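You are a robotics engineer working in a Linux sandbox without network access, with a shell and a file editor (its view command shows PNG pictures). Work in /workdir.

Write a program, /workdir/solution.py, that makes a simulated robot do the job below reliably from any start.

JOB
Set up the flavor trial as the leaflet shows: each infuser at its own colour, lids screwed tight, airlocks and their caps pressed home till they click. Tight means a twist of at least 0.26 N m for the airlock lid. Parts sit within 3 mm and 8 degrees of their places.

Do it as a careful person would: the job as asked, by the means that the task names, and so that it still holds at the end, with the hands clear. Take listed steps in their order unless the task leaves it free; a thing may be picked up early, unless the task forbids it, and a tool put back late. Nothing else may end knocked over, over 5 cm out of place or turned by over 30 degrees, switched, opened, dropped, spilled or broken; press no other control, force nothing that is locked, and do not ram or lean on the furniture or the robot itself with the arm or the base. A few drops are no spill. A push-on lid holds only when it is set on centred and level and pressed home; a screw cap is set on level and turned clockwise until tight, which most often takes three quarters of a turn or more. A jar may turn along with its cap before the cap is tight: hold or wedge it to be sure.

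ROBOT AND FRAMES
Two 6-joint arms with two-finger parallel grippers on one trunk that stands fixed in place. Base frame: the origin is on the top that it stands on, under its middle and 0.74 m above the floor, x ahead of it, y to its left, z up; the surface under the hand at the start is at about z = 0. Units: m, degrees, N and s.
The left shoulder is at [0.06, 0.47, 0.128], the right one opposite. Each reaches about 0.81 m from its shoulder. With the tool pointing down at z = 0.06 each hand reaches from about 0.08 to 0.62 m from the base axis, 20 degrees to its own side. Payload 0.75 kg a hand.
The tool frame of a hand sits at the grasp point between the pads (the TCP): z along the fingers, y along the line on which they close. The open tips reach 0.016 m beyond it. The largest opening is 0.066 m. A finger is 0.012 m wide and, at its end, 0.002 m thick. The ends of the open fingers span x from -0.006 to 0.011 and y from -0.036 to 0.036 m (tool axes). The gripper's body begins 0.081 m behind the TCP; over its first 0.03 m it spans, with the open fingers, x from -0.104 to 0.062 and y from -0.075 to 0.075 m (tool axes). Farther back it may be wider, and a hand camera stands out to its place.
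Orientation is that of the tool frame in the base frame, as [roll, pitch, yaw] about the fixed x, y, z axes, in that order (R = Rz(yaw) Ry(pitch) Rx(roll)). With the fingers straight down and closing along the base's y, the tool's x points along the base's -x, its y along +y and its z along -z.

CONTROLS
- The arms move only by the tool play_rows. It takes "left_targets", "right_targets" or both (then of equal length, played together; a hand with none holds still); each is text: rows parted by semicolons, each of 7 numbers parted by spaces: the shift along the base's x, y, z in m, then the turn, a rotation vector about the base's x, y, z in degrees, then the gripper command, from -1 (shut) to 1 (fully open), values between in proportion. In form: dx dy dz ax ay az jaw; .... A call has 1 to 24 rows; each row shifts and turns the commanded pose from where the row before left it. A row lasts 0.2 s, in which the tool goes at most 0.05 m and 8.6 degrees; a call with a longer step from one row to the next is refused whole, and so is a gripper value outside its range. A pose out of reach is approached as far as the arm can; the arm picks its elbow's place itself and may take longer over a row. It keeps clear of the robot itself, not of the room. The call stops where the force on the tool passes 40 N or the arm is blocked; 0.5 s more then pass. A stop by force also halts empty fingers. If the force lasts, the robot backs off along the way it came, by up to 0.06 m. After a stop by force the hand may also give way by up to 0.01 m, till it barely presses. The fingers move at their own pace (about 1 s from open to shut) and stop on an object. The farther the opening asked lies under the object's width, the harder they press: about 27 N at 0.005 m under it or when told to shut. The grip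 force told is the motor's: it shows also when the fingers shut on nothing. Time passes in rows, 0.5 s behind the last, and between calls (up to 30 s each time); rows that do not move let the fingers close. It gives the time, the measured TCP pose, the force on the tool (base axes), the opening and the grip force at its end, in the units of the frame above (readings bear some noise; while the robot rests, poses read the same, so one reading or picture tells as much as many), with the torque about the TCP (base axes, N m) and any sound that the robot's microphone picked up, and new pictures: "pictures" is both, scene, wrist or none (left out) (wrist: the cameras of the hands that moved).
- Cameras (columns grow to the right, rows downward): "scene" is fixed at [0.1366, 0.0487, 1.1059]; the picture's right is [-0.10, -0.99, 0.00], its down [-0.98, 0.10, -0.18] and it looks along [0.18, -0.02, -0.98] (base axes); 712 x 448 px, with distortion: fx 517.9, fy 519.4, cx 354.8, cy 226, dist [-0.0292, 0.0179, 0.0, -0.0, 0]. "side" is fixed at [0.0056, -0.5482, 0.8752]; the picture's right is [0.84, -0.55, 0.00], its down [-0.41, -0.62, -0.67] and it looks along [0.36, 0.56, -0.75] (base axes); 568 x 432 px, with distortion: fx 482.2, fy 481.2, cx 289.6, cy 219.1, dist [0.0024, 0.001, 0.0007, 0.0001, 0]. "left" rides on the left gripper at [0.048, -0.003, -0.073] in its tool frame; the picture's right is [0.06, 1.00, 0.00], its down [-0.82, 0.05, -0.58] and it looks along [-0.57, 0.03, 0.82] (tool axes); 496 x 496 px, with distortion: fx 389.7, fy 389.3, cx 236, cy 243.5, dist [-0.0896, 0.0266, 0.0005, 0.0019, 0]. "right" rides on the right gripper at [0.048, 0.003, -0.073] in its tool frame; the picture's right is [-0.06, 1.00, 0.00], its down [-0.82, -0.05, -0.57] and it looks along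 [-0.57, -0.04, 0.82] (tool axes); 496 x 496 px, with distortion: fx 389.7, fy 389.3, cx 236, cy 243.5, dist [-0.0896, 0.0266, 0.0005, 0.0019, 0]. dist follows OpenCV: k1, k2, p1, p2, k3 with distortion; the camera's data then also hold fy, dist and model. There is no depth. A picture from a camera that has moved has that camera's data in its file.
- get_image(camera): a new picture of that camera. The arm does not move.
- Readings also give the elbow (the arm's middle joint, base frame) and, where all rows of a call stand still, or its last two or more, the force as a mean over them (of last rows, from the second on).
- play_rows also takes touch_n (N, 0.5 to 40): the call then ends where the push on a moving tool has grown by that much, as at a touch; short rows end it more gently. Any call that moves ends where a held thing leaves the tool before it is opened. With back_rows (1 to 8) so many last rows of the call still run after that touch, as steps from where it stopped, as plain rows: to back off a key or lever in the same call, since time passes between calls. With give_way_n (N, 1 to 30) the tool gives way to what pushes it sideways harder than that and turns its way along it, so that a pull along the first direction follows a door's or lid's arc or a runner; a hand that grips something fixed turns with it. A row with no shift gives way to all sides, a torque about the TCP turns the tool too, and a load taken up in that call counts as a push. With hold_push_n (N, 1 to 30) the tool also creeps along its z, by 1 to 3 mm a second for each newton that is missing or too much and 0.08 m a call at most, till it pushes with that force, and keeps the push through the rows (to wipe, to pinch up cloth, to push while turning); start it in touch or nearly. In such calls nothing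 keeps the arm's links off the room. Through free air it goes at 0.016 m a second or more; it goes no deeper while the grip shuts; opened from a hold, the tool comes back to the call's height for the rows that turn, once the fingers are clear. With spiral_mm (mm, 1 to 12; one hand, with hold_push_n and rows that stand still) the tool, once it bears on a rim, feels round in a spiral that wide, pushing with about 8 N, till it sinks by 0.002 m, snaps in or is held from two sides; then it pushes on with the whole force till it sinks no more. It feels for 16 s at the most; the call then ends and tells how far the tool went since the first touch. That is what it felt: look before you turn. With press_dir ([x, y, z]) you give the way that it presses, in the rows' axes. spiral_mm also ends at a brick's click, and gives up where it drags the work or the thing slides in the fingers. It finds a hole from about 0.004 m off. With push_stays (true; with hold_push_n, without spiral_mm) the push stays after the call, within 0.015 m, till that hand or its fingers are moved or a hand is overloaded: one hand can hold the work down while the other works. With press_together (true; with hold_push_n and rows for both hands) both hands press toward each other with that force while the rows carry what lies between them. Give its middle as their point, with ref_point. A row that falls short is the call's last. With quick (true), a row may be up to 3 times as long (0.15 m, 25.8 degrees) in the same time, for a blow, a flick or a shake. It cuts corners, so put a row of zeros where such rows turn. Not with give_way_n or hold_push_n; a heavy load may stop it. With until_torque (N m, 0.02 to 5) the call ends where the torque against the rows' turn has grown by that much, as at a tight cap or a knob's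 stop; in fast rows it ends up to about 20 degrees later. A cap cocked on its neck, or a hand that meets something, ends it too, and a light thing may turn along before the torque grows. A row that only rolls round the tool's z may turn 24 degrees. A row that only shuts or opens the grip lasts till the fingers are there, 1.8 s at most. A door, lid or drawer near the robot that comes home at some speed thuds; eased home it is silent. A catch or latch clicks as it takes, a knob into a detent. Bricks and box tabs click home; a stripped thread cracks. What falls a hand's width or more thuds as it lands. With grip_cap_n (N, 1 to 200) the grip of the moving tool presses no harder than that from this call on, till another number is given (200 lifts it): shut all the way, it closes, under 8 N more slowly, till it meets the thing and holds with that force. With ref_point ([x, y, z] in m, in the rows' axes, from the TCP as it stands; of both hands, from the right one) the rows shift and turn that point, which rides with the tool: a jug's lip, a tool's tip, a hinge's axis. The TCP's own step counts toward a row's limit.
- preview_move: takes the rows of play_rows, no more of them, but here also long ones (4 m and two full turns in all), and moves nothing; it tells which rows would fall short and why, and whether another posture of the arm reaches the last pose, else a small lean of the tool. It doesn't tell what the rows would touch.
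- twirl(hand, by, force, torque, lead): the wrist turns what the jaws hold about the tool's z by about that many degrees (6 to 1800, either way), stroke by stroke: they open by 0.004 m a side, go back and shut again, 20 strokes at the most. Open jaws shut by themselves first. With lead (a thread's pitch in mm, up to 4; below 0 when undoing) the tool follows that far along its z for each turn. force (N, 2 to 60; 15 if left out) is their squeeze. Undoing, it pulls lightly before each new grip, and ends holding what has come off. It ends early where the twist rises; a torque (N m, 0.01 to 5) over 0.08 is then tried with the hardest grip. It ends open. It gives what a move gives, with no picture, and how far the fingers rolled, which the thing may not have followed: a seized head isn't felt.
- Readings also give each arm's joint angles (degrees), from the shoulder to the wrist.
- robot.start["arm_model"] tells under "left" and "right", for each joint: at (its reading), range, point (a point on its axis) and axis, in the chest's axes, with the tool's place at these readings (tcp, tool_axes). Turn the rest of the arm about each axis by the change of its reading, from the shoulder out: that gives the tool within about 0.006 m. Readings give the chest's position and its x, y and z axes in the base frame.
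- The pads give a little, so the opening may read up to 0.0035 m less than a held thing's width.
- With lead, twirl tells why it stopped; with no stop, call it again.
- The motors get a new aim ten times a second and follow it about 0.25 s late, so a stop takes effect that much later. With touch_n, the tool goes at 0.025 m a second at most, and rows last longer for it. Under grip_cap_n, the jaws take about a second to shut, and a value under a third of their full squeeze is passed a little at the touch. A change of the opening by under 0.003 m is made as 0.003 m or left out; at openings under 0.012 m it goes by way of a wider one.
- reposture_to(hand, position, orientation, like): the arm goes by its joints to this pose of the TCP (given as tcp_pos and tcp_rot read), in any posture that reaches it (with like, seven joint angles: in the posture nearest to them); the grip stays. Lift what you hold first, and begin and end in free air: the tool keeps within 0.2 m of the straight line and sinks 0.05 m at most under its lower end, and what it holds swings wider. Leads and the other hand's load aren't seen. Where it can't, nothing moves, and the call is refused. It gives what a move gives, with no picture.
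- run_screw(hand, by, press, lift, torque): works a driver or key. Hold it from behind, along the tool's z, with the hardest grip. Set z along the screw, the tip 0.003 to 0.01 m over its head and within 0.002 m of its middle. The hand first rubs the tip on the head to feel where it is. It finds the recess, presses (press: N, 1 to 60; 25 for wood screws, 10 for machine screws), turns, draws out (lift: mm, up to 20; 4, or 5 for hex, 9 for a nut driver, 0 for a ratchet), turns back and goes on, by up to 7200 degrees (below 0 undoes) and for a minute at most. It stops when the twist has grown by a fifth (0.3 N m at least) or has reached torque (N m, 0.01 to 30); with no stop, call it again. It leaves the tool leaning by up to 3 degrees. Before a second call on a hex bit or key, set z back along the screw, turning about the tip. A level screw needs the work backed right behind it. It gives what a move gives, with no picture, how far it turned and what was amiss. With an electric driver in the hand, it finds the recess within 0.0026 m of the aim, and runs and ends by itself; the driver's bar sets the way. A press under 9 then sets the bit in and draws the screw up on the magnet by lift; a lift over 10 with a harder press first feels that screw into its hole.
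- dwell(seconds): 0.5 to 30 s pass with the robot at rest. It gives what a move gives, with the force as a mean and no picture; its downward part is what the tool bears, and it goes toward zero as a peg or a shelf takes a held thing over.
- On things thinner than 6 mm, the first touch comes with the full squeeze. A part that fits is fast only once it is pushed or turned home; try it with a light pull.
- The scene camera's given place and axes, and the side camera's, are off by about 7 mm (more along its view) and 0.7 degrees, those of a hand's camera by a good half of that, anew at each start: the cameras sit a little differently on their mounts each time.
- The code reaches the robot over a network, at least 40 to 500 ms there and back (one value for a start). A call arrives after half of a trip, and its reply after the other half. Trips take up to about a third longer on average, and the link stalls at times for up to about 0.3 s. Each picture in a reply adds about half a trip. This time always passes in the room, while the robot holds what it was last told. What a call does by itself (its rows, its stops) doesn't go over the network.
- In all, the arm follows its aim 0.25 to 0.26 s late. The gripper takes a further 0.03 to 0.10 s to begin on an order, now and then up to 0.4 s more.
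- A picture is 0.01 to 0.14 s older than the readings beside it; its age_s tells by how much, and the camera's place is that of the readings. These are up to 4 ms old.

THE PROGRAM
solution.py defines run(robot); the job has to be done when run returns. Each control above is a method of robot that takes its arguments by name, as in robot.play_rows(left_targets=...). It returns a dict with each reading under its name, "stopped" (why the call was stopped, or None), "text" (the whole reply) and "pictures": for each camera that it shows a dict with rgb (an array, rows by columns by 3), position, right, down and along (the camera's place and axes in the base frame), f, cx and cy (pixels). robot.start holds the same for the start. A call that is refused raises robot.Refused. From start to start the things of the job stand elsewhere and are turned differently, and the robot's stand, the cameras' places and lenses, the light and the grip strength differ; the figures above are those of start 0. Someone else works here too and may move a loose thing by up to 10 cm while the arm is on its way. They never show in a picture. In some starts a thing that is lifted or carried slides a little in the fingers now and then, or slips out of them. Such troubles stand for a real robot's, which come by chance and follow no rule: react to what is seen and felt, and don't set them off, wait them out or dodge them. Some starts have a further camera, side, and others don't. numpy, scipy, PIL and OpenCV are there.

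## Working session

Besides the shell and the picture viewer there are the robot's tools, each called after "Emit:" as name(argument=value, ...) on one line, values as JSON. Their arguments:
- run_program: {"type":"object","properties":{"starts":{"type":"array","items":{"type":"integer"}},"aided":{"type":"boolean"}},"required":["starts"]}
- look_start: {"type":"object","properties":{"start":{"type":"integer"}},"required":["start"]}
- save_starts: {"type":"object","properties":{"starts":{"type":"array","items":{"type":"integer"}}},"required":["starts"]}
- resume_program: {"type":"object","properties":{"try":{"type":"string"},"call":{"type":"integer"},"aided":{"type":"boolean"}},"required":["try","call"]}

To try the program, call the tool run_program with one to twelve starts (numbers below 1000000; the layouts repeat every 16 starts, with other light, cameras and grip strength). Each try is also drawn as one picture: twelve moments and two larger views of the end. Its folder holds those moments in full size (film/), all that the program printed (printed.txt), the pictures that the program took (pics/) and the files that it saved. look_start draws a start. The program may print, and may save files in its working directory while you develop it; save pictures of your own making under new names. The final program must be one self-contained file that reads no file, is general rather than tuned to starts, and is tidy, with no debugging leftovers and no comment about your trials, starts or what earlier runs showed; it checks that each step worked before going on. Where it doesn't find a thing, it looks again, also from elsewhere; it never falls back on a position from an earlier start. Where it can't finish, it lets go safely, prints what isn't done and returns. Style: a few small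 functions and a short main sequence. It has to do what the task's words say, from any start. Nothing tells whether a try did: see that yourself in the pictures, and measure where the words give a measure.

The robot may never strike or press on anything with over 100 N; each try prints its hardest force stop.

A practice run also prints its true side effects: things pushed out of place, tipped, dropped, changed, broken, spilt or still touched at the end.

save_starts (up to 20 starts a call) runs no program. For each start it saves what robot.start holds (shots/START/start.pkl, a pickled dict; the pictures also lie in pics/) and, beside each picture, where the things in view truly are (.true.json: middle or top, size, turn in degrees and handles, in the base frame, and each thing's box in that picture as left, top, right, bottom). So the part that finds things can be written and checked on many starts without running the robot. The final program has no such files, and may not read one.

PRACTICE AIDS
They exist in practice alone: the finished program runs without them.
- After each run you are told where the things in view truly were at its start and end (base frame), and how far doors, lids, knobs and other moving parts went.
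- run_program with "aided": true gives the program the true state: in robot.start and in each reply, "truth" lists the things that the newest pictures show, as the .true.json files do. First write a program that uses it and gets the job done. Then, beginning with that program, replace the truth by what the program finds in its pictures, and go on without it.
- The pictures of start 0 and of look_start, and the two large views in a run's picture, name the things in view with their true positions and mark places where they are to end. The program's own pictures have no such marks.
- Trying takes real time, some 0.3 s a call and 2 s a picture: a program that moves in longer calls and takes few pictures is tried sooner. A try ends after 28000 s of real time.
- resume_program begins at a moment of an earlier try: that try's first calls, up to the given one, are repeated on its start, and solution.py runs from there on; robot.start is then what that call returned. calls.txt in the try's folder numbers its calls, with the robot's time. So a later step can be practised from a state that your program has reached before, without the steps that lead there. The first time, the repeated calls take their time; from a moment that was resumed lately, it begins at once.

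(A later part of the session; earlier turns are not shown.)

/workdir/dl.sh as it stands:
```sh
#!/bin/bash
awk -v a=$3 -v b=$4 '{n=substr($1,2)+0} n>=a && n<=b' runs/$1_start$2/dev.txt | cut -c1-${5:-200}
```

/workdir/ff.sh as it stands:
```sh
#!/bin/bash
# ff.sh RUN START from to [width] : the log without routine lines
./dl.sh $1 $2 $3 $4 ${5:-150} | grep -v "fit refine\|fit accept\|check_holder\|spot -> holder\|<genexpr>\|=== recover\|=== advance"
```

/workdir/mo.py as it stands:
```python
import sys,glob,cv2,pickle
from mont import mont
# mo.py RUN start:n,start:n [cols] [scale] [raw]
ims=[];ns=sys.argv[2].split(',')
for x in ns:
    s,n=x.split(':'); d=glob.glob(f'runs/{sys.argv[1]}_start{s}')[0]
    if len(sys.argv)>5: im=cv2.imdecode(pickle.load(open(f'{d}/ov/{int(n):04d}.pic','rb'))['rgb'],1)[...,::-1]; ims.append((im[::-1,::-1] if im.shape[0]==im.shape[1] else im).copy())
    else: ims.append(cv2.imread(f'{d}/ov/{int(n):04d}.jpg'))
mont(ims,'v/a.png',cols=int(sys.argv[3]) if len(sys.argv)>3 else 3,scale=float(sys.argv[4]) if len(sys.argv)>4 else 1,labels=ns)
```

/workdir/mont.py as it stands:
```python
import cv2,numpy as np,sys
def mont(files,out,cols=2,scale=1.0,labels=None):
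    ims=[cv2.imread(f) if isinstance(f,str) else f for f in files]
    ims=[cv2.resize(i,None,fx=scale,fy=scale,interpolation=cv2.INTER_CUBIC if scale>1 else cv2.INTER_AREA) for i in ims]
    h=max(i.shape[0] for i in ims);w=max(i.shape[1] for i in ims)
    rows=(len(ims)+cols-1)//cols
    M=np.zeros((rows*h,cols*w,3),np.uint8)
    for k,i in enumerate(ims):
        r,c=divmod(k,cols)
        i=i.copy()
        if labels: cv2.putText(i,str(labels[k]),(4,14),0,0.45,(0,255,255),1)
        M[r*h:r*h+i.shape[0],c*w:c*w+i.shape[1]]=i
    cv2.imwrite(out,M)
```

Emit:
run_program(starts=[160,163,164,165,166,168,170,171,172,173,174,175], aided=true)

```text
start 160: the program ran to its end; ended at 1409 s after 961 calls; force stops 0; side effects: none; picture: runs/052_start160/film.png
truly, at the start (base frame, m): jar holder middle [0.33, 0.04, 0.017], turned -90.0 degrees; trial jar middle [0.13, 0.026, 0.048], turned -160.0 degrees; ginger infuser middle [0.456, 0.291, 0.024], turned 6.0 degrees; airlock bell middle [0.479, -0.149, 0.019], turned 88.0 degrees; trial jar middle [0.384, 0.421, 0.048], turned -169.0 degrees; berry infuser middle [0.279, 0.444, 0.024], turned 23.0 degrees; airlock bell middle [0.524, -0.013, 0.019], turned 76.0 degrees; trial jar middle [0.489, 0.406, 0.048], turned -41.0 degrees; mint infuser middle [0.343, 0.323, 0.024], turned -74.0 degrees; airlock bell middle [0.092, -0.085, 0.019], turned 157.0 degrees; stick thermometer middle [0.455, -0.05, 0.067], turned -90.0 degrees; airlock lid middle [0.232, -0.248, 0.011], turned 132.0 degrees; airlock body middle [0.407, 0.162, 0.018], turned -157.0 degrees; airlock cap middle [0.235, 0.197, 0.006], turned 169.0 degrees; airlock lid middle [0.337, -0.193, 0.011], turned -29.0 degrees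; airlock body middle [0.484, 0.2, 0.018], turned 142.0 degrees
truly, at the end (base frame, m): jar holder middle [0.329, 0.039, 0.017], turned -90.0 degrees; trial jar middle [0.332, -0.033, 0.056], turned -144.0 degrees; ginger infuser middle [0.333, 0.157, 0.083], turned -102.0 degrees; airlock bell middle [0.33, -0.032, 0.154], turned 85.0 degrees; trial jar middle [0.333, 0.157, 0.056], turned 85.0 degrees; berry infuser middle [0.332, 0.063, 0.083], turned -91.0 degrees; airlock bell middle [0.331, 0.157, 0.154], turned 67.0 degrees; trial jar middle [0.333, 0.062, 0.056], turned -152.0 degrees; mint infuser middle [0.332, -0.033, 0.083], turned -42.0 degrees; airlock bell middle [0.33, 0.062, 0.154], turned -36.0 degrees; stick thermometer middle [0.332, -0.1, 0.072], turned 10.0 degrees; airlock lid middle [0.332, -0.033, 0.103], turned 64.0 degrees; airlock body middle [0.332, 0.062, 0.136], turned -174.0 degrees; airlock cap middle [0.333, 0.157, 0.173], turned 160.0 degrees; airlock lid middle [0.332, 0.062, 0.103], turned 35.0 degrees; airlock body middle [0.333, 0.157, 0.136], turned -121.0 degrees
The flavor trial is set up.

start 163: the program ran to its end; ended at 1827 s after 1002 calls; force stops 0; side effects: none; picture: runs/052_start163/film.png
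truly, at the start (base frame, m): jar holder middle [0.277, 0.012, 0.017], turned 89.0 degrees; trial jar middle [0.188, 0.253, 0.048], turned -95.0 degrees; ginger infuser middle [0.391, 0.359, 0.024], turned -97.0 degrees; airlock bell middle [0.202, -0.12, 0.019], turned -112.0 degrees; trial jar middle [0.567, 0.199, 0.048], turned 136.0 degrees; berry infuser middle [0.202, 0.359, 0.024], turned 80.0 degrees; airlock bell middle [0.384, -0.335, 0.019], turned -156.0 degrees; trial jar middle [0.387, 0.192, 0.048], turned 56.0 degrees; mint infuser middle [0.293, 0.265, 0.024], turned -116.0 degrees; airlock bell middle [0.503, -0.072, 0.019], turned -129.0 degrees; stick thermometer middle [0.388, -0.083, 0.067], turned -101.0 degrees; airlock lid middle [0.178, -0.302, 0.011], turned 70.0 degrees; airlock body middle [0.477, 0.243, 0.018], turned -176.0 degrees; airlock cap middle [0.124, 0.043, 0.006], turned -60.0 degrees; airlock lid middle [0.285, -0.235, 0.011], turned -41.0 degrees; airlock body middle [0.137, 0.146, 0.018], turned 102.0 degrees
truly, at the end (base frame, m): jar holder middle [0.275, 0.016, 0.017], turned 88.0 degrees; trial jar middle [0.273, 0.088, 0.056], turned 175.0 degrees; ginger infuser middle [0.266, -0.101, 0.083], turned -72.0 degrees; airlock bell middle [0.269, -0.007, 0.154], turned -111.0 degrees; trial jar middle [0.27, -0.008, 0.056], turned 53.0 degrees; berry infuser middle [0.271, -0.007, 0.082], turned 89.0 degrees; airlock bell middle [0.266, -0.101, 0.154], turned -154.0 degrees; trial jar middle [0.266, -0.102, 0.056], turned -56.0 degrees; mint infuser middle [0.274, 0.088, 0.083], turned 154.0 degrees; airlock bell middle [0.272, 0.087, 0.154], turned -109.0 degrees; stick thermometer middle [0.276, 0.155, 0.072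], turned -100.0 degrees; airlock lid middle [0.266, -0.102, 0.103], turned 153.0 degrees; airlock body middle [0.273, 0.088, 0.136], turned -139.0 degrees; airlock cap middle [0.273, 0.088, 0.173], turned -53.0 degrees; airlock lid middle [0.27, -0.008, 0.103], turned 50.0 degrees; airlock body middle [0.27, -0.008, 0.136], turned -178.0 degrees
The flavor trial is set up.

start 164: the program ran to its end; ended at 1637 s after 1145 calls; force stops 0; side effects: none; picture: runs/052_start164/film.png
truly, at the start (base frame, m): jar holder middle [0.361, 0.053, 0.017], turned -85.0 degrees; trial jar middle [0.124, -0.035, 0.048], turned 73.0 degrees; ginger infuser middle [0.538, 0.287, 0.024], turned 89.0 degrees; airlock bell middle [0.209, -0.098, 0.019], turned -151.0 degrees; trial jar middle [0.299, 0.294, 0.048], turned 162.0 degrees; berry infuser middle [0.196, 0.317, 0.024], turned -60.0 degrees; airlock bell middle [0.125, -0.253, 0.019], turned -154.0 degrees; trial jar middle [0.127, 0.122, 0.048], turned 58.0 degrees; mint infuser middle [0.414, 0.287, 0.024], turned 7.0 degrees; airlock bell middle [0.172, -0.164, 0.019], turned 46.0 degrees; stick thermometer middle [0.455, -0.05, 0.067], turned -90.0 degrees; airlock lid middle [0.267, -0.17, 0.011], turned -94.0 degrees; airlock body middle [0.267, 0.414, 0.018], turned -79.0 degrees; airlock cap middle [0.219, 0.128, 0.006], turned 114.0 degrees; airlock lid middle [0.356, -0.209, 0.011], turned -103.0 degrees; airlock body middle [0.534, -0.072, 0.018], turned 155.0 degrees
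truly, at the end (base frame, m): jar holder middle [0.36, 0.053, 0.017], turned -85.0 degrees; trial jar middle [0.37, -0.018, 0.056], turned 67.0 degrees; ginger infuser middle [0.351, 0.171, 0.083], turned -4.0 degrees; airlock bell middle [0.352, 0.171, 0.154], turned -145.0 degrees; trial jar middle [0.352, 0.171, 0.056], turned 55.0 degrees; berry infuser middle [0.361, 0.076, 0.083], turned -94.0 degrees; airlock bell middle [0.37, -0.017, 0.154], turned -28.0 degrees; trial jar middle [0.361, 0.076, 0.056], turned -54.0 degrees; mint infuser middle [0.369, -0.018, 0.082], turned -20.0 degrees; airlock bell middle [0.361, 0.074, 0.154], turned 46.0 degrees; stick thermometer middle [0.376, -0.086, 0.072], turned -90.0 degrees; airlock lid middle [0.352, 0.171, 0.103], turned -26.0 degrees; airlock body middle [0.352, 0.171, 0.136], turned 73.0 degrees; airlock cap middle [0.352, 0.171, 0.173], turned 117.0 degrees; airlock lid middle [0.37, -0.018, 0.103], turned -27.0 degrees; airlock body middle [0.37, -0.018, 0.136], turned 90.0 degrees
Trying again: the hand has met something
The flavor trial is set up.

start 165: the program ran to its end; ended at 3363 s after 3002 calls; force stops 0; side effects: trial infuser is still touched; picture: runs/052_start165/film.png
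truly, at the start (base frame, m): jar holder middle [0.325, 0.024, 0.017], turned -95.0 degrees; trial jar middle [0.281, 0.271, 0.048], turned 16.0 degrees; ginger infuser middle [0.51, 0.406, 0.024], turned -179.0 degrees; airlock bell middle [0.582, -0.334, 0.019], turned 178.0 degrees; trial jar middle [0.064, 0.26, 0.048], turned -54.0 degrees; berry infuser middle [0.175, 0.33, 0.024], turned -79.0 degrees; airlock bell middle [0.29, -0.35, 0.019], turned -145.0 degrees; trial jar middle [0.172, 0.245, 0.048], turned -88.0 degrees; mint infuser middle [0.49, 0.281, 0.024], turned 171.0 degrees; airlock bell middle [0.44, -0.107, 0.019], turned -106.0 degrees; stick thermometer middle [0.42, -0.047, 0.067], turned -94.0 degrees; airlock lid middle [0.281, -0.204, 0.011], turned -94.0 degrees; airlock body middle [0.512, 0.01, 0.018], turned 40.0 degrees; airlock cap middle [0.221, 0.11, 0.006], turned 168.0 degrees; airlock lid middle [0.365, -0.192, 0.011], turned -86.0 degrees; airlock body middle [0.533, 0.186, 0.018], turned -136.0 degrees
truly, at the end (base frame, m): jar holder middle [0.326, 0.02, 0.017], turned -95.0 degrees; trial jar middle [0.34, 0.138, 0.056], turned 14.0 degrees; ginger infuser middle [0.34, 0.137, 0.083], turned -172.0 degrees; airlock bell middle [0.582, -0.334, 0.019], turned 178.0 degrees; trial jar middle [0.332, 0.043, 0.056], turned -151.0 degrees; berry infuser middle [0.335, 0.043, 0.128], turned 19.0 degrees; airlock bell middle [0.29, -0.35, 0.019], turned -145.0 degrees; trial jar middle [0.323, -0.052, 0.056], turned 72.0 degrees; mint infuser middle [0.49, 0.281, 0.024], turned 171.0 degrees; airlock bell middle [0.44, -0.107, 0.019], turned -106.0 degrees; stick thermometer middle [0.42, -0.047, 0.067], turned -94.0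 degrees; airlock lid middle [0.281, -0.204, 0.011], turned -94.0 degrees; airlock body middle [0.512, 0.01, 0.018], turned 40.0 degrees; airlock cap middle [0.221, 0.11, 0.006], turned 168.0 degrees; airlock lid middle [0.365, -0.192, 0.011], turned -86.0 degrees; airlock body middle [0.533, 0.186, 0.018], turned -136.0 degrees
Trying again: a part slipped out of the left hand
Trying again: the infuser does not go in
Trying again: the infuser does not go in
Trying again: the infuser does not go in
Trying again: the infuser does not go in
Trying again: the infuser does not go in
Trying again: the infuser does not go in
Trying again: the infuser does not go in
Trying again: the infuser does not go in
Trying again: the infuser does not go in
Trying again: the infuser does not go in
Trying again: the infuser does not go in
Trying again: the infuser does not go in

start 166: the program ran to its end; ended at 1683 s after 1039 calls; force stops 0; side effects: none; picture: runs/052_start166/film.png
truly, at the start (base frame, m): jar holder middle [0.37, 0.013, 0.017], turned -90.0 degrees; trial jar middle [0.127, 0.222, 0.048], turned 154.0 degrees; ginger infuser middle [0.495, 0.329, 0.024], turned 55.0 degrees; airlock bell middle [0.28, -0.12, 0.019], turned -124.0 degrees; trial jar middle [0.264, 0.468, 0.048], turned 89.0 degrees; berry infuser middle [0.234, 0.286, 0.024], turned -51.0 degrees; airlock bell middle [0.452, -0.275, 0.019], turned -162.0 degrees; trial jar middle [0.502, 0.214, 0.048], turned -93.0 degrees; mint infuser middle [0.392, 0.299, 0.024], turned -39.0 degrees; airlock bell middle [0.4, -0.247, 0.019], turned 143.0 degrees; stick thermometer middle [0.473, -0.073, 0.067], turned -97.0 degrees; airlock lid middle [0.171, -0.154,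 0.011], turned -153.0 degrees; airlock body middle [0.315, 0.238, 0.018], turned -6.0 degrees; airlock cap middle [0.258, 0.155, 0.006], turned -83.0 degrees; airlock lid middle [0.276, -0.238, 0.011], turned -179.0 degrees; airlock body middle [0.49, -0.206, 0.018], turned -63.0 degrees
truly, at the end (base frame, m): jar holder middle [0.368, 0.01, 0.017], turned -91.0 degrees; trial jar middle [0.373, 0.033, 0.056], turned 28.0 degrees; ginger infuser middle [0.374, 0.128, 0.083], turned -33.0 degrees; airlock bell middle [0.375, 0.126, 0.154], turned 140.0 degrees; trial jar middle [0.375, 0.128, 0.056], turned -4.0 degrees; berry infuser middle [0.373, 0.033, 0.083], turned -51.0 degrees; airlock bell middle [0.371, -0.061, 0.154], turned 80.0 degrees; trial jar middle [0.371, -0.062, 0.056], turned 138.0 degrees; mint infuser middle [0.371, -0.062, 0.082], turned 7.0 degrees; airlock bell middle [0.373, 0.035, 0.154], turned -24.0 degrees; stick thermometer middle [0.369, -0.129, 0.072], turned -64.0 degrees; airlock lid middle [0.373, 0.033, 0.103], turned -105.0 degrees; airlock body middle [0.375, 0.128, 0.136], turned 27.0 degrees; airlock cap middle [0.375, 0.128, 0.173], turned -82.0 degrees; airlock lid middle [0.371, -0.062, 0.103], turned -85.0 degrees; airlock body middle [0.371, -0.062, 0.136], turned 152.0 degrees
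Trying again: the infuser is not where it was
Trying again: the hand has met something
The flavor trial is set up.

start 168: the program ran to its end; ended at 1892 s after 988 calls; force stops 0; side effects: none; picture: runs/052_start168/film.png
truly, at the start (base frame, m): jar holder middle [0.32, 0.016, 0.017], turned -91.0 degrees; trial jar middle [0.36, 0.405, 0.048], turned -80.0 degrees; ginger infuser middle [0.504, 0.378, 0.024], turned -116.0 degrees; airlock bell middle [0.115, -0.104, 0.019], turned 174.0 degrees; trial jar middle [0.596, 0.239, 0.048], turned -110.0 degrees; berry infuser middle [0.269, 0.269, 0.024], turned 80.0 degrees; airlock bell middle [0.465, -0.159, 0.019], turned 108.0 degrees; trial jar middle [0.113, 0.28, 0.048], turned -108.0 degrees; mint infuser middle [0.391, 0.295, 0.024], turned 65.0 degrees; airlock bell middle [0.518, 0.095, 0.019], turned 99.0 degrees; stick thermometer middle [0.45, -0.062, 0.067], turned -77.0 degrees; airlock lid middle [0.201, -0.196, 0.011], turned -3.0 degrees; airlock body middle [0.511, 0.162, 0.018], turned 24.0 degrees; airlock cap middle [0.1, 0.064, 0.006], turned 164.0 degrees; airlock lid middle [0.286, -0.258, 0.011], turned -90.0 degrees; airlock body middle [0.48, 0.221, 0.018], turned 66.0 degrees
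truly, at the end (base frame, m): jar holder middle [0.318, 0.015, 0.017], turned -91.0 degrees; trial jar middle [0.324, 0.133, 0.056], turned 175.0 degrees; ginger infuser middle [0.325, 0.133, 0.082], turned 138.0 degrees; airlock bell middle [0.322, 0.037, 0.154], turned 171.0 degrees; trial jar middle [0.321, -0.056, 0.056], turned 120.0 degrees; berry infuser middle [0.322, 0.038, 0.083], turned -23.0 degrees; airlock bell middle [0.319, -0.056, 0.154], turned -41.0 degrees; trial jar middle [0.323, 0.038, 0.056], turned 148.0 degrees; mint infuser middle [0.32, -0.057, 0.083], turned 85.0 degrees; airlock bell middle [0.324, 0.135, 0.154], turned 98.0 degrees; stick thermometer middle [0.32, -0.124, 0.072], turned -75.0 degrees; airlock lid middle [0.324, 0.133, 0.103], turned 67.0 degrees; airlock body middle [0.321, -0.056, 0.136], turned 154.0 degrees; airlock cap middle [0.323, 0.038, 0.173], turned -93.0 degrees; airlock lid middle [0.323, 0.038, 0.103], turned -19.0 degrees; airlock body middle [0.324, 0.133, 0.136], turned 74.0 degrees
Trying again: the jar is not where it was
The flavor trial is set up.

start 170: the program ran to its end; ended at 2006 s after 1107 calls; force stops 0; side effects: none; picture: runs/052_start170/film.png
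truly, at the start (base frame, m): jar holder middle [0.359, 0.054, 0.017], turned -95.0 degrees; trial jar middle [0.138, 0.222, 0.048], turned -179.0 degrees; ginger infuser middle [0.496, 0.319, 0.024], turned -126.0 degrees; airlock bell middle [0.059, -0.136, 0.019], turned 97.0 degrees; trial jar middle [0.583, 0.243, 0.048], turned -53.0 degrees; berry infuser middle [0.242, 0.306, 0.024], turned -81.0 degrees; airlock bell middle [0.148, -0.295, 0.019], turned -78.0 degrees; trial jar middle [0.395, 0.336, 0.048], turned -30.0 degrees; mint infuser middle [0.343, 0.461, 0.024], turned -98.0 degrees; airlock bell middle [0.354, -0.302, 0.019], turned -6.0 degrees; stick thermometer middle [0.48, -0.018, 0.067], turned -89.0 degrees; airlock lid middle [0.252, -0.219, 0.011], turned 149.0 degrees; airlock body middle [0.521, -0.109, 0.018], turned 176.0 degrees; airlock cap middle [0.147, 0.072, 0.006], turned 10.0 degrees; airlock lid middle [0.344, -0.208, 0.011], turned -99.0 degrees; airlock body middle [0.431, -0.18, 0.018], turned 166.0 degrees
truly, at the end (base frame, m): jar holder middle [0.357, 0.053, 0.017], turned -95.0 degrees; trial jar middle [0.354, -0.019, 0.056], turned 48.0 degrees; ginger infuser middle [0.371, 0.17, 0.083], turned 137.0 degrees; airlock bell middle [0.369, 0.169, 0.154], turned 98.0 degrees; trial jar middle [0.362, 0.076, 0.056], turned -161.0 degrees; berry infuser middle [0.363, 0.076, 0.083], turned 178.0 degrees; airlock bell middle [0.361, 0.075, 0.154], turned 169.0 degrees; trial jar middle [0.371, 0.17, 0.056], turned -128.0 degrees; mint infuser middle [0.354, -0.019, 0.083], turned -79.0 degrees; airlock bell middle [0.352, -0.018, 0.154], turned 149.0 degrees; stick thermometer middle [0.348, -0.086, 0.072],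 turned -89.0 degrees; airlock lid middle [0.354, -0.019, 0.103], turned -118.0 degrees; airlock body middle [0.362, 0.076, 0.136], turned -161.0 degrees; airlock cap middle [0.362, 0.076, 0.173], turned 159.0 degrees; airlock lid middle [0.371, 0.17, 0.103], turned -23.0 degrees; airlock body middle [0.354, -0.019, 0.136], turned 142.0 degrees
The flavor trial is set up.

start 171: the program ran to its end; ended at 1732 s after 1051 calls; force stops 0; side effects: none; picture: runs/052_start171/film.png
truly, at the start (base frame, m): jar holder middle [0.28, -0.01, 0.017], turned -90.0 degrees; trial jar middle [0.189, -0.09, 0.048], turned -112.0 degrees; ginger infuser middle [0.523, 0.257, 0.024], turned -47.0 degrees; airlock bell middle [0.178, -0.182, 0.019], turned -142.0 degrees; trial jar middle [0.371, 0.31, 0.048], turned -4.0 degrees; berry infuser middle [0.139, 0.33, 0.024], turned 22.0 degrees; airlock bell middle [0.355, -0.137, 0.019], turned 59.0 degrees; trial jar middle [0.385, 0.194, 0.048], turned -32.0 degrees; mint infuser middle [0.294, 0.24, 0.024], turned -154.0 degrees; airlock bell middle [0.469, -0.086, 0.019], turned -45.0 degrees; stick thermometer middle [0.405, -0.1, 0.067], turned -90.0 degrees; airlock lid middle [0.075, -0.164, 0.011], turned 87.0 degrees; airlock body middle [0.362, 0.03, 0.018], turned 162.0 degrees; airlock cap middle [0.136, 0.121, 0.006], turned -71.0 degrees; airlock lid middle [0.17, -0.262, 0.011], turned 118.0 degrees; airlock body middle [0.464, 0.109, 0.018], turned -151.0 degrees
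truly, at the end (base frame, m): jar holder middle [0.279, -0.01, 0.017], turned -90.0 degrees; trial jar middle [0.283, -0.081, 0.056], turned 171.0 degrees; ginger infuser middle [0.283, 0.108, 0.083], turned -137.0 degrees; airlock bell middle [0.283, -0.08, 0.154], turned -134.0 degrees; trial jar middle [0.283, 0.108, 0.056], turned -93.0 degrees; berry infuser middle [0.283, 0.013, 0.083], turned 24.0 degrees; airlock bell middle [0.281, 0.014, 0.154], turned 60.0 degrees; trial jar middle [0.283, 0.013, 0.056], turned -121.0 degrees; mint infuser middle [0.283, -0.082, 0.083], turned -132.0 degrees; airlock bell middle [0.282, 0.108, 0.154], turned -48.0 degrees; stick thermometer middle [0.283, -0.149, 0.072], turned 28.0 degrees; airlock lid middle [0.283, 0.108, 0.103], turned 172.0 degrees; airlock body middle [0.283, 0.108, 0.136], turned 39.0 degrees; airlock cap middle [0.283, 0.108, 0.173], turned -73.0 degrees; airlock lid middle [0.283, 0.013, 0.103], turned -37.0 degrees; airlock body middle [0.283, 0.013, 0.136], turned 98.0 degrees
Trying again: a part slipped out of the right hand
Trying again: the jar is not where it was
The flavor trial is set up.

start 172: the program ran to its end; ended at 1631 s after 1022 calls; force stops 0; side effects: none; picture: runs/052_start172/film.png
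truly, at the start (base frame, m): jar holder middle [0.291, -0.011, 0.017], turned -90.0 degrees; trial jar middle [0.111, 0.317, 0.048], turned 90.0 degrees; ginger infuser middle [0.371, 0.258, 0.024], turned -18.0 degrees; airlock bell middle [0.192, -0.193, 0.019], turned -38.0 degrees; trial jar middle [0.098, 0.193, 0.048], turned -2.0 degrees; berry infuser middle [0.234, 0.373, 0.024], turned -11.0 degrees; airlock bell middle [0.09, -0.271, 0.019], turned -167.0 degrees; trial jar middle [0.185, 0.224, 0.048], turned -102.0 degrees; mint infuser middle [0.385, 0.389, 0.024], turned -152.0 degrees; airlock bell middle [0.201, -0.367, 0.019], turned -73.0 degrees; stick thermometer middle [0.389, -0.045, 0.067], turned -91.0 degrees; airlock lid middle [0.055, -0.134, 0.011], turned 95.0 degrees; airlock body middle [0.476, 0.134, 0.018], turned -13.0 degrees; airlock cap middle [0.105, 0.006, 0.006], turned 6.0 degrees; airlock lid middle [0.31, -0.263, 0.011], turned -109.0 degrees; airlock body middle [0.475, 0.248, 0.018], turned -124.0 degrees
truly, at the end (base frame, m): jar holder middle [0.29, -0.011, 0.017], turned -90.0 degrees; trial jar middle [0.293, 0.107, 0.056], turned -7.0 degrees; ginger infuser middle [0.294, 0.107, 0.083], turned -112.0 degrees; airlock bell middle [0.294, 0.109, 0.154], turned 51.0 degrees; trial jar middle [0.294, -0.083, 0.056], turned 86.0 degrees; berry infuser middle [0.294, 0.013, 0.083], turned -46.0 degrees; airlock bell middle [0.293, 0.014, 0.154], turned -28.0 degrees; trial jar middle [0.294, 0.012, 0.056], turned 152.0 degrees; mint infuser middle [0.293, -0.082, 0.083], turned -145.0 degrees; airlock bell middle [0.292, -0.083, 0.154], turned 35.0 degrees; stick thermometer middle [0.295, -0.15, 0.072],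 turned -89.0 degrees; airlock lid middle [0.293, 0.107, 0.103], turned 63.0 degrees; airlock body middle [0.294, 0.012, 0.136], turned 170.0 degrees; airlock cap middle [0.294, 0.012, 0.173], turned 135.0 degrees; airlock lid middle [0.294, -0.083, 0.103], turned -13.0 degrees; airlock body middle [0.293, 0.107, 0.136], turned 21.0 degrees
The flavor trial is set up.

start 173: the program ran to its end; ended at 1754 s after 1175 calls; force stops 0; side effects: none; picture: runs/052_start173/film.png
truly, at the start (base frame, m): jar holder middle [0.356, 0.0, 0.017], turned -89.0 degrees; trial jar middle [0.182, 0.176, 0.048], turned -23.0 degrees; ginger infuser middle [0.584, 0.287, 0.024], turned 57.0 degrees; airlock bell middle [0.23, -0.206, 0.019], turned -86.0 degrees; trial jar middle [0.243, -0.087, 0.048], turned 104.0 degrees; berry infuser middle [0.26, 0.296, 0.024], turned 88.0 degrees; airlock bell middle [0.452, -0.348, 0.019], turned -50.0 degrees; trial jar middle [0.521, 0.183, 0.048], turned 6.0 degrees; mint infuser middle [0.351, 0.237, 0.024], turned 171.0 degrees; airlock bell middle [0.341, -0.341, 0.019], turned 31.0 degrees; stick thermometer middle [0.455, -0.1, 0.067], turned -90.0 degrees; airlock lid middle [0.093, -0.22, 0.011], turned 82.0 degrees; airlock body middle [0.507, -0.16, 0.018], turned 125.0 degrees; airlock cap middle [0.254, 0.054, 0.006], turned -72.0 degrees; airlock lid middle [0.348, -0.266, 0.011], turned -165.0 degrees; airlock body middle [0.527, 0.063, 0.018], turned -131.0 degrees
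truly, at the end (base frame, m): jar holder middle [0.356, -0.002, 0.017], turned -90.0 degrees; trial jar middle [0.359, 0.02, 0.056], turned -128.0 degrees; ginger infuser middle [0.359, 0.116, 0.083], turned 91.0 degrees; airlock bell middle [0.357, 0.116, 0.154], turned -85.0 degrees; trial jar middle [0.36, -0.074, 0.056], turned 112.0 degrees; trial jar middle [0.359, 0.115, 0.056], turned 57.0 degrees; mint infuser middle [0.359, -0.074, 0.082], turned -166.0 degrees; airlock bell middle [0.359, 0.021, 0.154], turned -140.0 degrees; stick thermometer middle [0.36, -0.141, 0.072], turned -58.0 degrees; airlock lid middle [0.359, 0.115, 0.103], turned -69.0 degrees; airlock body middle [0.36, -0.074, 0.136], turned -128.0 degrees; airlock cap middle [0.359, 0.115, 0.173], turned 94.0 degrees; airlock lid middle [0.36, -0.074, 0.103], turned -79.0 degrees; airlock body middle [0.359, 0.02, 0.136], turned -161.0 degrees; airlock cap middle [0.359, 0.02, 0.173], turned -19.0 degrees; airlock lid middle [0.359, 0.02, 0.103], turned 111.0 degrees
Trying again: the airlock body is not where it was
Trying again: the airlock body does not go in
The flavor trial is set up.

start 174: the program ran to its end; ended at 1772 s after 987 calls; force stops 0; side effects: none; picture: runs/052_start174/film.png
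truly, at the start (base frame, m): jar holder middle [0.341, 0.06, 0.017], turned -92.0 degrees; trial jar middle [0.109, 0.22, 0.048], turned -16.0 degrees; ginger infuser middle [0.434, 0.269, 0.024], turned 5.0 degrees; airlock bell middle [0.13, -0.222, 0.019], turned -30.0 degrees; trial jar middle [0.101, 0.307, 0.048], turned 180.0 degrees; berry infuser middle [0.332, 0.399, 0.024], turned -88.0 degrees; airlock bell middle [0.44, -0.284, 0.019], turned 2.0 degrees; trial jar middle [0.245, 0.26, 0.048], turned -163.0 degrees; mint infuser middle [0.507, 0.436, 0.024], turned -145.0 degrees; airlock bell middle [0.19, -0.225, 0.019], turned 66.0 degrees; stick thermometer middle [0.426, -0.034, 0.067], turned -90.0 degrees; airlock lid middle [0.259, -0.167, 0.011], turned -47.0 degrees; airlock body middle [0.501, -0.006, 0.018], turned -20.0 degrees; airlock cap middle [0.235, 0.179, 0.006], turned 43.0 degrees; airlock lid middle [0.367, -0.161, 0.011], turned -97.0 degrees; airlock body middle [0.523, 0.141, 0.018], turned -33.0 degrees
truly, at the end (base frame, m): jar holder middle [0.341, 0.058, 0.017], turned -93.0 degrees; trial jar middle [0.342, -0.014, 0.056], turned -120.0 degrees; ginger infuser middle [0.349, 0.176, 0.083], turned -106.0 degrees; airlock bell middle [0.348, 0.175, 0.154], turned -27.0 degrees; trial jar middle [0.35, 0.176, 0.056], turned 79.0 degrees; berry infuser middle [0.346, 0.082, 0.083], turned 165.0 degrees; airlock bell middle [0.344, -0.014, 0.154], turned -20.0 degrees; trial jar middle [0.345, 0.081, 0.056], turned 86.0 degrees; mint infuser middle [0.342, -0.013, 0.082], turned 123.0 degrees; airlock bell middle [0.344, 0.082, 0.154], turned -73.0 degrees; stick thermometer middle [0.338, -0.081, 0.072], turned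 -91.0 degrees; airlock lid middle [0.342, -0.014, 0.103], turned 24.0 degrees; airlock body middle [0.342, -0.014, 0.136], turned -153.0 degrees; airlock cap middle [0.35, 0.176, 0.173], turned 39.0 degrees; airlock lid middle [0.345, 0.081, 0.103], turned -40.0 degrees; airlock body middle [0.35, 0.176, 0.136], turned 42.0 degrees
The flavor trial is set up.

start 175: the program ran to its end; ended at 1604 s after 1009 calls; force stops 0; side effects: none; picture: runs/052_start175/film.png
truly, at the start (base frame, m): jar holder middle [0.268, -0.022, 0.017], turned -92.0 degrees; trial jar middle [0.272, 0.34, 0.048], turned -156.0 degrees; ginger infuser middle [0.391, 0.349, 0.024], turned -97.0 degrees; airlock bell middle [0.346, -0.046, 0.019], turned -67.0 degrees; trial jar middle [0.548, 0.278, 0.048], turned 148.0 degrees; berry infuser middle [0.163, 0.237, 0.024], turned -20.0 degrees; airlock bell middle [0.354, -0.166, 0.019], turned 173.0 degrees; trial jar middle [0.372, 0.202, 0.048], turned -80.0 degrees; mint infuser middle [0.294, 0.205, 0.024], turned 171.0 degrees; airlock bell middle [0.025, -0.25, 0.019], turned 52.0 degrees; stick thermometer middle [0.405, -0.1, 0.067], turned -90.0 degrees; airlock lid middle [0.195, -0.234, 0.011], turned -92.0 degrees; airlock body middle [0.496, 0.025, 0.018], turned -151.0 degrees; airlock cap middle [0.153, 0.072, 0.006], turned -59.0 degrees; airlock lid middle [0.306, -0.295, 0.011], turned 127.0 degrees; airlock body middle [0.356, 0.081, 0.018], turned -161.0 degrees
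truly, at the end (base frame, m): jar holder middle [0.266, -0.024, 0.017], turned -93.0 degrees; trial jar middle [0.274, 0.094, 0.056], turned 110.0 degrees; ginger infuser middle [0.275, 0.094, 0.083], turned 174.0 degrees; airlock bell middle [0.273, 0.094, 0.154], turned -64.0 degrees; trial jar middle [0.27, -0.002, 0.056], turned 57.0 degrees; berry infuser middle [0.27, -0.001, 0.082], turned -123.0 degrees; airlock bell middle [0.268, -0.002, 0.154], turned 177.0 degrees; trial jar middle [0.266, -0.096, 0.056], turned -38.0 degrees; mint infuser middle [0.265, -0.096, 0.083], turned 157.0 degrees; airlock bell middle [0.267, -0.097, 0.154], turned 59.0 degrees; stick thermometer middle [0.263, -0.163, 0.072], turned -102.0 degrees; airlock lid middle [0.27, -0.002, 0.103], turned -15.0 degrees; airlock body middle [0.266, -0.096, 0.136], turned 73.0 degrees; airlock cap middle [0.274, 0.094, 0.173], turned -58.0 degrees; airlock lid middle [0.266, -0.096, 0.103], turned -145.0 degrees; airlock body middle [0.27, -0.002, 0.136], turned -153.0 degrees
The flavor trial is set up.
```

```bash
cd /workdir; grep -n "STOPPED\|MISHAP" runs/052_start165/dev.txt | cut -c1-110 | head -5; N=$(grep -m1 "left the tool" runs/052_start165/dev.txt | sed 's/^\[\([0-9]*\)\].*/\1/'); ./ff.sh 052 165 $((N-10)) $((N+60)) 170 | cut -c1-170 | head -50
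```

```text
84:[89]    STOPPED stopped in row 8 (left hand): the held thing left the tool; the commanded pose is now the m
85:[89] !!! MISHAP a part slipped out of the left hand
197:[401] !!! MISHAP the infuser does not go in
269:[620] !!! MISHAP the infuser does not go in
341:[843] !!! MISHAP the infuser does not go in
[80]   fit inspect infuser 0.75/1.00 moved [-0.2 -0.   0.4] tilt 0.1 | err [-7.9  0.8  2.4] tilt 0
[80] pick_up jar left slot 1 tilt 0 head -10 open 66 cost 0.2 turn True at [ 52.  258.   47.8]
[83]   fit examine jar 0.52/1.00 moved [ 4.2  2.1 -1.8] tilt 0.0 | err [-7.8  0.1 -2.1] tilt 0
[86]   fit examine jar 0.53/1.00 moved [0.2 0.1 0. ] tilt 0.1 | err [-7.7  0.2 -2.1] tilt 0
[86]   fit examine jar 0.38/1.00 moved [ 0.6 -0.1  4.3] tilt 179.6 | err [-7.1  0.1  2.2] tilt 0
[87] reach_in -> [ 0.3  0.7 -0.3] F [ 0.2 -0.6  4.2] Mz 0.10 w 66.0 g 0
[88] pick_up -> jar left slot 1 tilt -0 head -10 open 66 cost 0.2 turn True at [ 56.3 260.2  45.9] F [ 1.9 -5.3  2. ] Mz -0.05 w 50.8 g 18 grasp off [2.7 0.  3.6]
[89]    HEARD ['heard: thud']
[89]    STOPPED stopped in row 8 (left hand): the held thing left the tool; the commanded pose is now the measured one
[89] !!! MISHAP a part slipped out of the left hand
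[97] spot -> jar 0.17 [-10. 212.]
[97] spot -> jar 0.31 [ 46.7 236.1] fallen
[101]   fit inspect jar 0.43/1.00 moved [-0.  -0.3 -0.7] tilt 86.2 | err [-12.2  -0.4  -3.3] tilt 90
[101] pick_up jar left slot 0 tilt 0 head -100 open 66 cost 1.1 turn True at [270.  272.   47.8]
[104]   fit examine jar 0.55/1.00 moved [ 3.2 -0.3  0.1] tilt 0.2 | err [-7.8  0.7 -0.2] tilt 0
[107]   fit examine jar 0.52/1.00 moved [0.1 0.2 0.5] tilt 0.4 | err [-7.7  0.9  0.3] tilt 0
[107]   fit examine jar 0.33/1.00 moved [-0.1 -0.3  4.4] tilt 179.7 | err [-7.8  0.6  4.7] tilt 0
[108] reach_in -> [0.8 0.8 0.6] F [ 1.3 -0.5  4.8] Mz -0.09 w 66.0 g 0
[109] pick_up -> jar left slot 0 tilt 0 head -100 open 66 cost 0.1 turn True at [273.3 271.9  48.3] F [0.6 1.1 5.2] Mz -0.11 w 52.4 g 18 grasp off [2.8 0.  3.7]
[112]   fit see_held jar 0.40/0.79 moved [ 0.4  0.9 -0.6] tilt 1.0 | err [-8.   1.1  1. ] tilt 0
[112]   fit see_place holder 0.64/0.52 moved [0.2 0.2 0.1] tilt 0.1 | err [-7.5  0.4  0.1] tilt 0
[126] lower -> None s(0.5,0.6,0.6) s(0.7,0.0,0.5) s(0.2,0.5,0.7) 36(-1.0,1.1,-0.8|2) 32(-0.7,0.8,-0.1|3) 28(-0.5,0.7,1.3|4) 25(-0.3,0.7,-0.7|2) 21(-0.2,0.6,-0.6|4) 18(-0.
[127]   fit see_held jar 0.44/0.81 moved [ 0.3 -0.1 -0.1] tilt 0.7 | err [-7.   1.8 -0.4] tilt 0
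[131]   fit check_seat jar 0.60/1.00 moved [-0.7 -0.2  0.1] tilt 0.5 | err [-7.3  0.9  0.1] tilt 0
[131]   fit check_seat jar 0.60/1.00 moved [-0.7 -0.2 -3.8] tilt 0.5 | err [-7.4  0.9  0.1] tilt 0
[131] pick_up jar left slot 2 tilt -12 head -70 open 66 cost 2.0 turn True at [162.  244.   47.8]
[134]   fit examine jar 0.67/1.00 moved [ 2.3  1.5 -3.2] tilt 0.3 | err [-7.7  0.5 -3.4] tilt 0
[137]   fit examine jar 0.70/1.00 moved [ 0.5 -0.   0.1] tilt 0.4 | err [-7.2  0.5 -3.3] tilt 0
[137]   fit examine jar 0.49/1.00 moved [-0.2 -0.1  4.7] tilt 179.5 | err [-7.4  0.4  1.5] tilt 0
[138] reach_in -> [-0.1 -0.4 -1.6] F [-0.1 -1.4  2.9] Mz 0.09 w 66.0 g 0
[139] pick_up -> jar left slot 2 tilt -12 head -70 open 66 cost 1.2 turn True at [164.8 245.5  44.7] F [ 1.8 -2.9  6.5] Mz 0.03 w 51.5 g 19 grasp off [3.  0.  5.8]
[143]   fit see_held jar 0.46/0.79 moved [-0.4 -0.7  1.5] tilt 0.3 | err [-8.   1.8 -0.9] tilt 1
[143]   fit see_place holder 0.67/0.36 moved [ 0.3  1.6 -0.3] tilt 0.2 | err [-7.2  2.  -0.3] tilt 0
```

```bash
cd /workdir && ./ff.sh 052 165 155 262 150 | cut -c1-150 | grep -v "lower ->" | head -44; grep "lower ->" runs/052_start165/dev.txt | sed -n '5,7p' | cut -c1-230
```

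```text
[158]   fit see_held jar 0.55/0.79 moved [-0.3  0.1  0. ] tilt 0.1 | err [-7.3  2.  -0.5] tilt 1
[162]   fit check_seat jar 0.65/1.00 moved [-1.4 -0.1 -0.3] tilt 0.6 | err [-7.1  1.5 -0.6] tilt 0
[162]   fit check_seat jar 0.63/1.00 moved [-1.4 -0.2 -5.1] tilt 0.6 | err [-7.1  1.4 -1.5] tilt 0
[162] pick_up jar left slot 1 tilt -42 head -166 open 66 cost 2.1 turn True at [-18.2 250.6  23.7]
[166]   fit examine jar 0.42/0.91 moved [ 6.7 -0.8  3.2] tilt 87.6 | err [-5.5 -1.2 -0.1] tilt 90
[169]   fit examine jar 0.46/0.97 moved [ 0.   0.3 -0.3] tilt 87.8 | err [-5.4 -0.9 -0.3] tilt 90
[169]   fit examine jar 0.42/1.00 moved [-2.4  1.8 -5.8] tilt 97.7 | err [-7.8  0.9 -6.1] tilt 90
[170] reach_in -> [-0.6 -0.1  0.5] F [ 1.6 -1.4  4. ] Mz -0.11 w 66.0 g 0
[171] pick_up -> jar left slot 1 tilt -42 head -168 open 66 cost 1.5 turn True at [-11.4 250.1  26.7] F [0.7 0.3 3.6] Mz 0.09 w 52.6 g 19 grasp off [3
[174]   fit see_held jar 0.45/0.85 moved [ 0.8  0.1 -0.9] tilt 0.1 | err [-10.8   2.3   1.8] tilt 178
[174]   fit see_place holder 0.70/0.28 moved [-2.   0.2 -1.3] tilt 0.0 | err [-9.2  2.2 -1.3] tilt 0
[190]   fit see_held jar 0.53/0.85 moved [0.1 0.2 0.2] tilt 1.2 | err [-10.5   1.9   1.8] tilt 179
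[194]   fit check_seat jar 0.36/0.96 moved [-1.2 -2.3  0.4] tilt 2.1 | err [-10.2  -0.5  -1.2] tilt 180
[194]   fit check_seat jar 0.43/0.92 moved [-3.1  0.2  1.6] tilt 3.8 | err [-12.1   2.    4. ] tilt 180
[194] pick_up infuser left slot 1 tilt -12 head -50 open 64 cost 2.1 turn True at [166.  332.   23.5]
[198]   fit examine infuser 0.81/1.00 moved [ 0.9 -1.9  0.1] tilt 0.0 | err [-8.1  0.1 -0.4] tilt 0
[201]   fit examine infuser 0.81/1.00 moved [0.3 0.1 0.2] tilt 0.1 | err [-7.8  0.2 -0.2] tilt 0
[201]   fit examine infuser 0.42/1.00 moved [ 6.7 -4.6  3.1] tilt 179.9 | err [-1.1 -4.4  2.9] tilt 0
[202] reach_in -> [-0.  -0.8 -0.4] F [ 1.3 -0.5  4.1] Mz -0.07 w 65.6 g 0
[203] pick_up -> infuser left slot 1 tilt -12 head -50 open 64 cost 1.3 turn True at [167.2 330.2  23.8] F [ 2.6 -2.2  3.6] Mz 0.06 w 43.8 g 20 grasp 
[206]   fit see_held infuser 0.74/0.81 moved [-1.   0.1  0.5] tilt 1.2 | err [-7.9  1.1  1.2] tilt 1
[206]   fit see_place holder 0.57/0.16 moved [ 2.4 -2.1 -0.2] tilt 0.0 | err [-6.8  0.1 -0.2] tilt 0
[206]   fit see_place jar 0.38/1.00 moved [-0.2 -0.2  0.8] tilt 0.6 | err [-6.9 -0.4  0.3] tilt 180
[216]   fit see_held infuser 0.68/0.78 moved [0.9 0.7 3.5] tilt 0.9 | err [-7.4  0.9  0.6] tilt 0
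[218]   fit see_held infuser 0.68/0.78 moved [1.  0.7 3.4] tilt 0.9 | err [-7.5  1.8  0.8] tilt 1
[227]   fit see_held infuser 0.64/0.75 moved [5.1 2.2 1. ] tilt 0.3 | err [-7.1  0.6  0.2] tilt 0
[229]   fit see_held infuser 0.63/0.75 moved [5.  2.1 1.1] tilt 0.3 | err [-6.7  0.9  0.6] tilt 1
[238]   fit see_held infuser 0.60/0.75 moved [-0.1  0.3 -0. ] tilt 0.5 | err [-7.1  1.1  0.3] tilt 0
[240]   fit see_held infuser 0.63/0.75 moved [-0.1  0.3 -0. ] tilt 0.4 | err [-7.7  1.6  1.1] tilt 1
[249]   fit see_held infuser 0.63/0.75 moved [-0.1  0.2 -0.1] tilt 0.5 | err [-7.4  0.9  0.2] tilt 0
[251]   fit see_held infuser 0.61/0.75 moved [-0.1  0.3 -0. ] tilt 0.2 | err [-6.8  0.8  0.1] tilt 1
[261]   fit see_held infuser 0.61/0.74 moved [-1.   0.2  0.8] tilt 1.9 | err [-8.   0.6  0.8] tilt 0
[226] lower -> None s(1.8,1.0,-2.2) s(-0.3,-0.5,4.6) s(0.8,0.6,4.4) s(-0.0,-0.3,1.7) 105(-1.3,0.7,-1.9|2) 102(-1.1,-0.2,0.8|11) 98(-1.0,-0.1,4.1|13)
[237] lower -> None s(0.4,0.7,1.1) s(0.9,-0.6,0.2) s(-1.8,-1.3,0.7) s(0.3,0.2,-0.9) 105(0.2,-0.1,1.7|4) 102(-0.2,-0.3,1.9|10) 98(-0.3,-0.1,5.3|14)
[248] lower -> None s(1.3,3.5,-0.0) s(-1.1,-1.5,3.3) s(0.9,-0.7,2.5) s(0.5,-0.5,1.1) 105(0.7,-0.6,0.8|4) 102(0.8,-0.9,1.9|6) 98(0.5,-1.1,5.2|14)
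```

```bash
cd /workdir && python3 mo.py 052 165:101,165:166,165:169,165:174,165:194,165:162,165:206,165:143 4 0.8 raw
```

```text
(no output)
```

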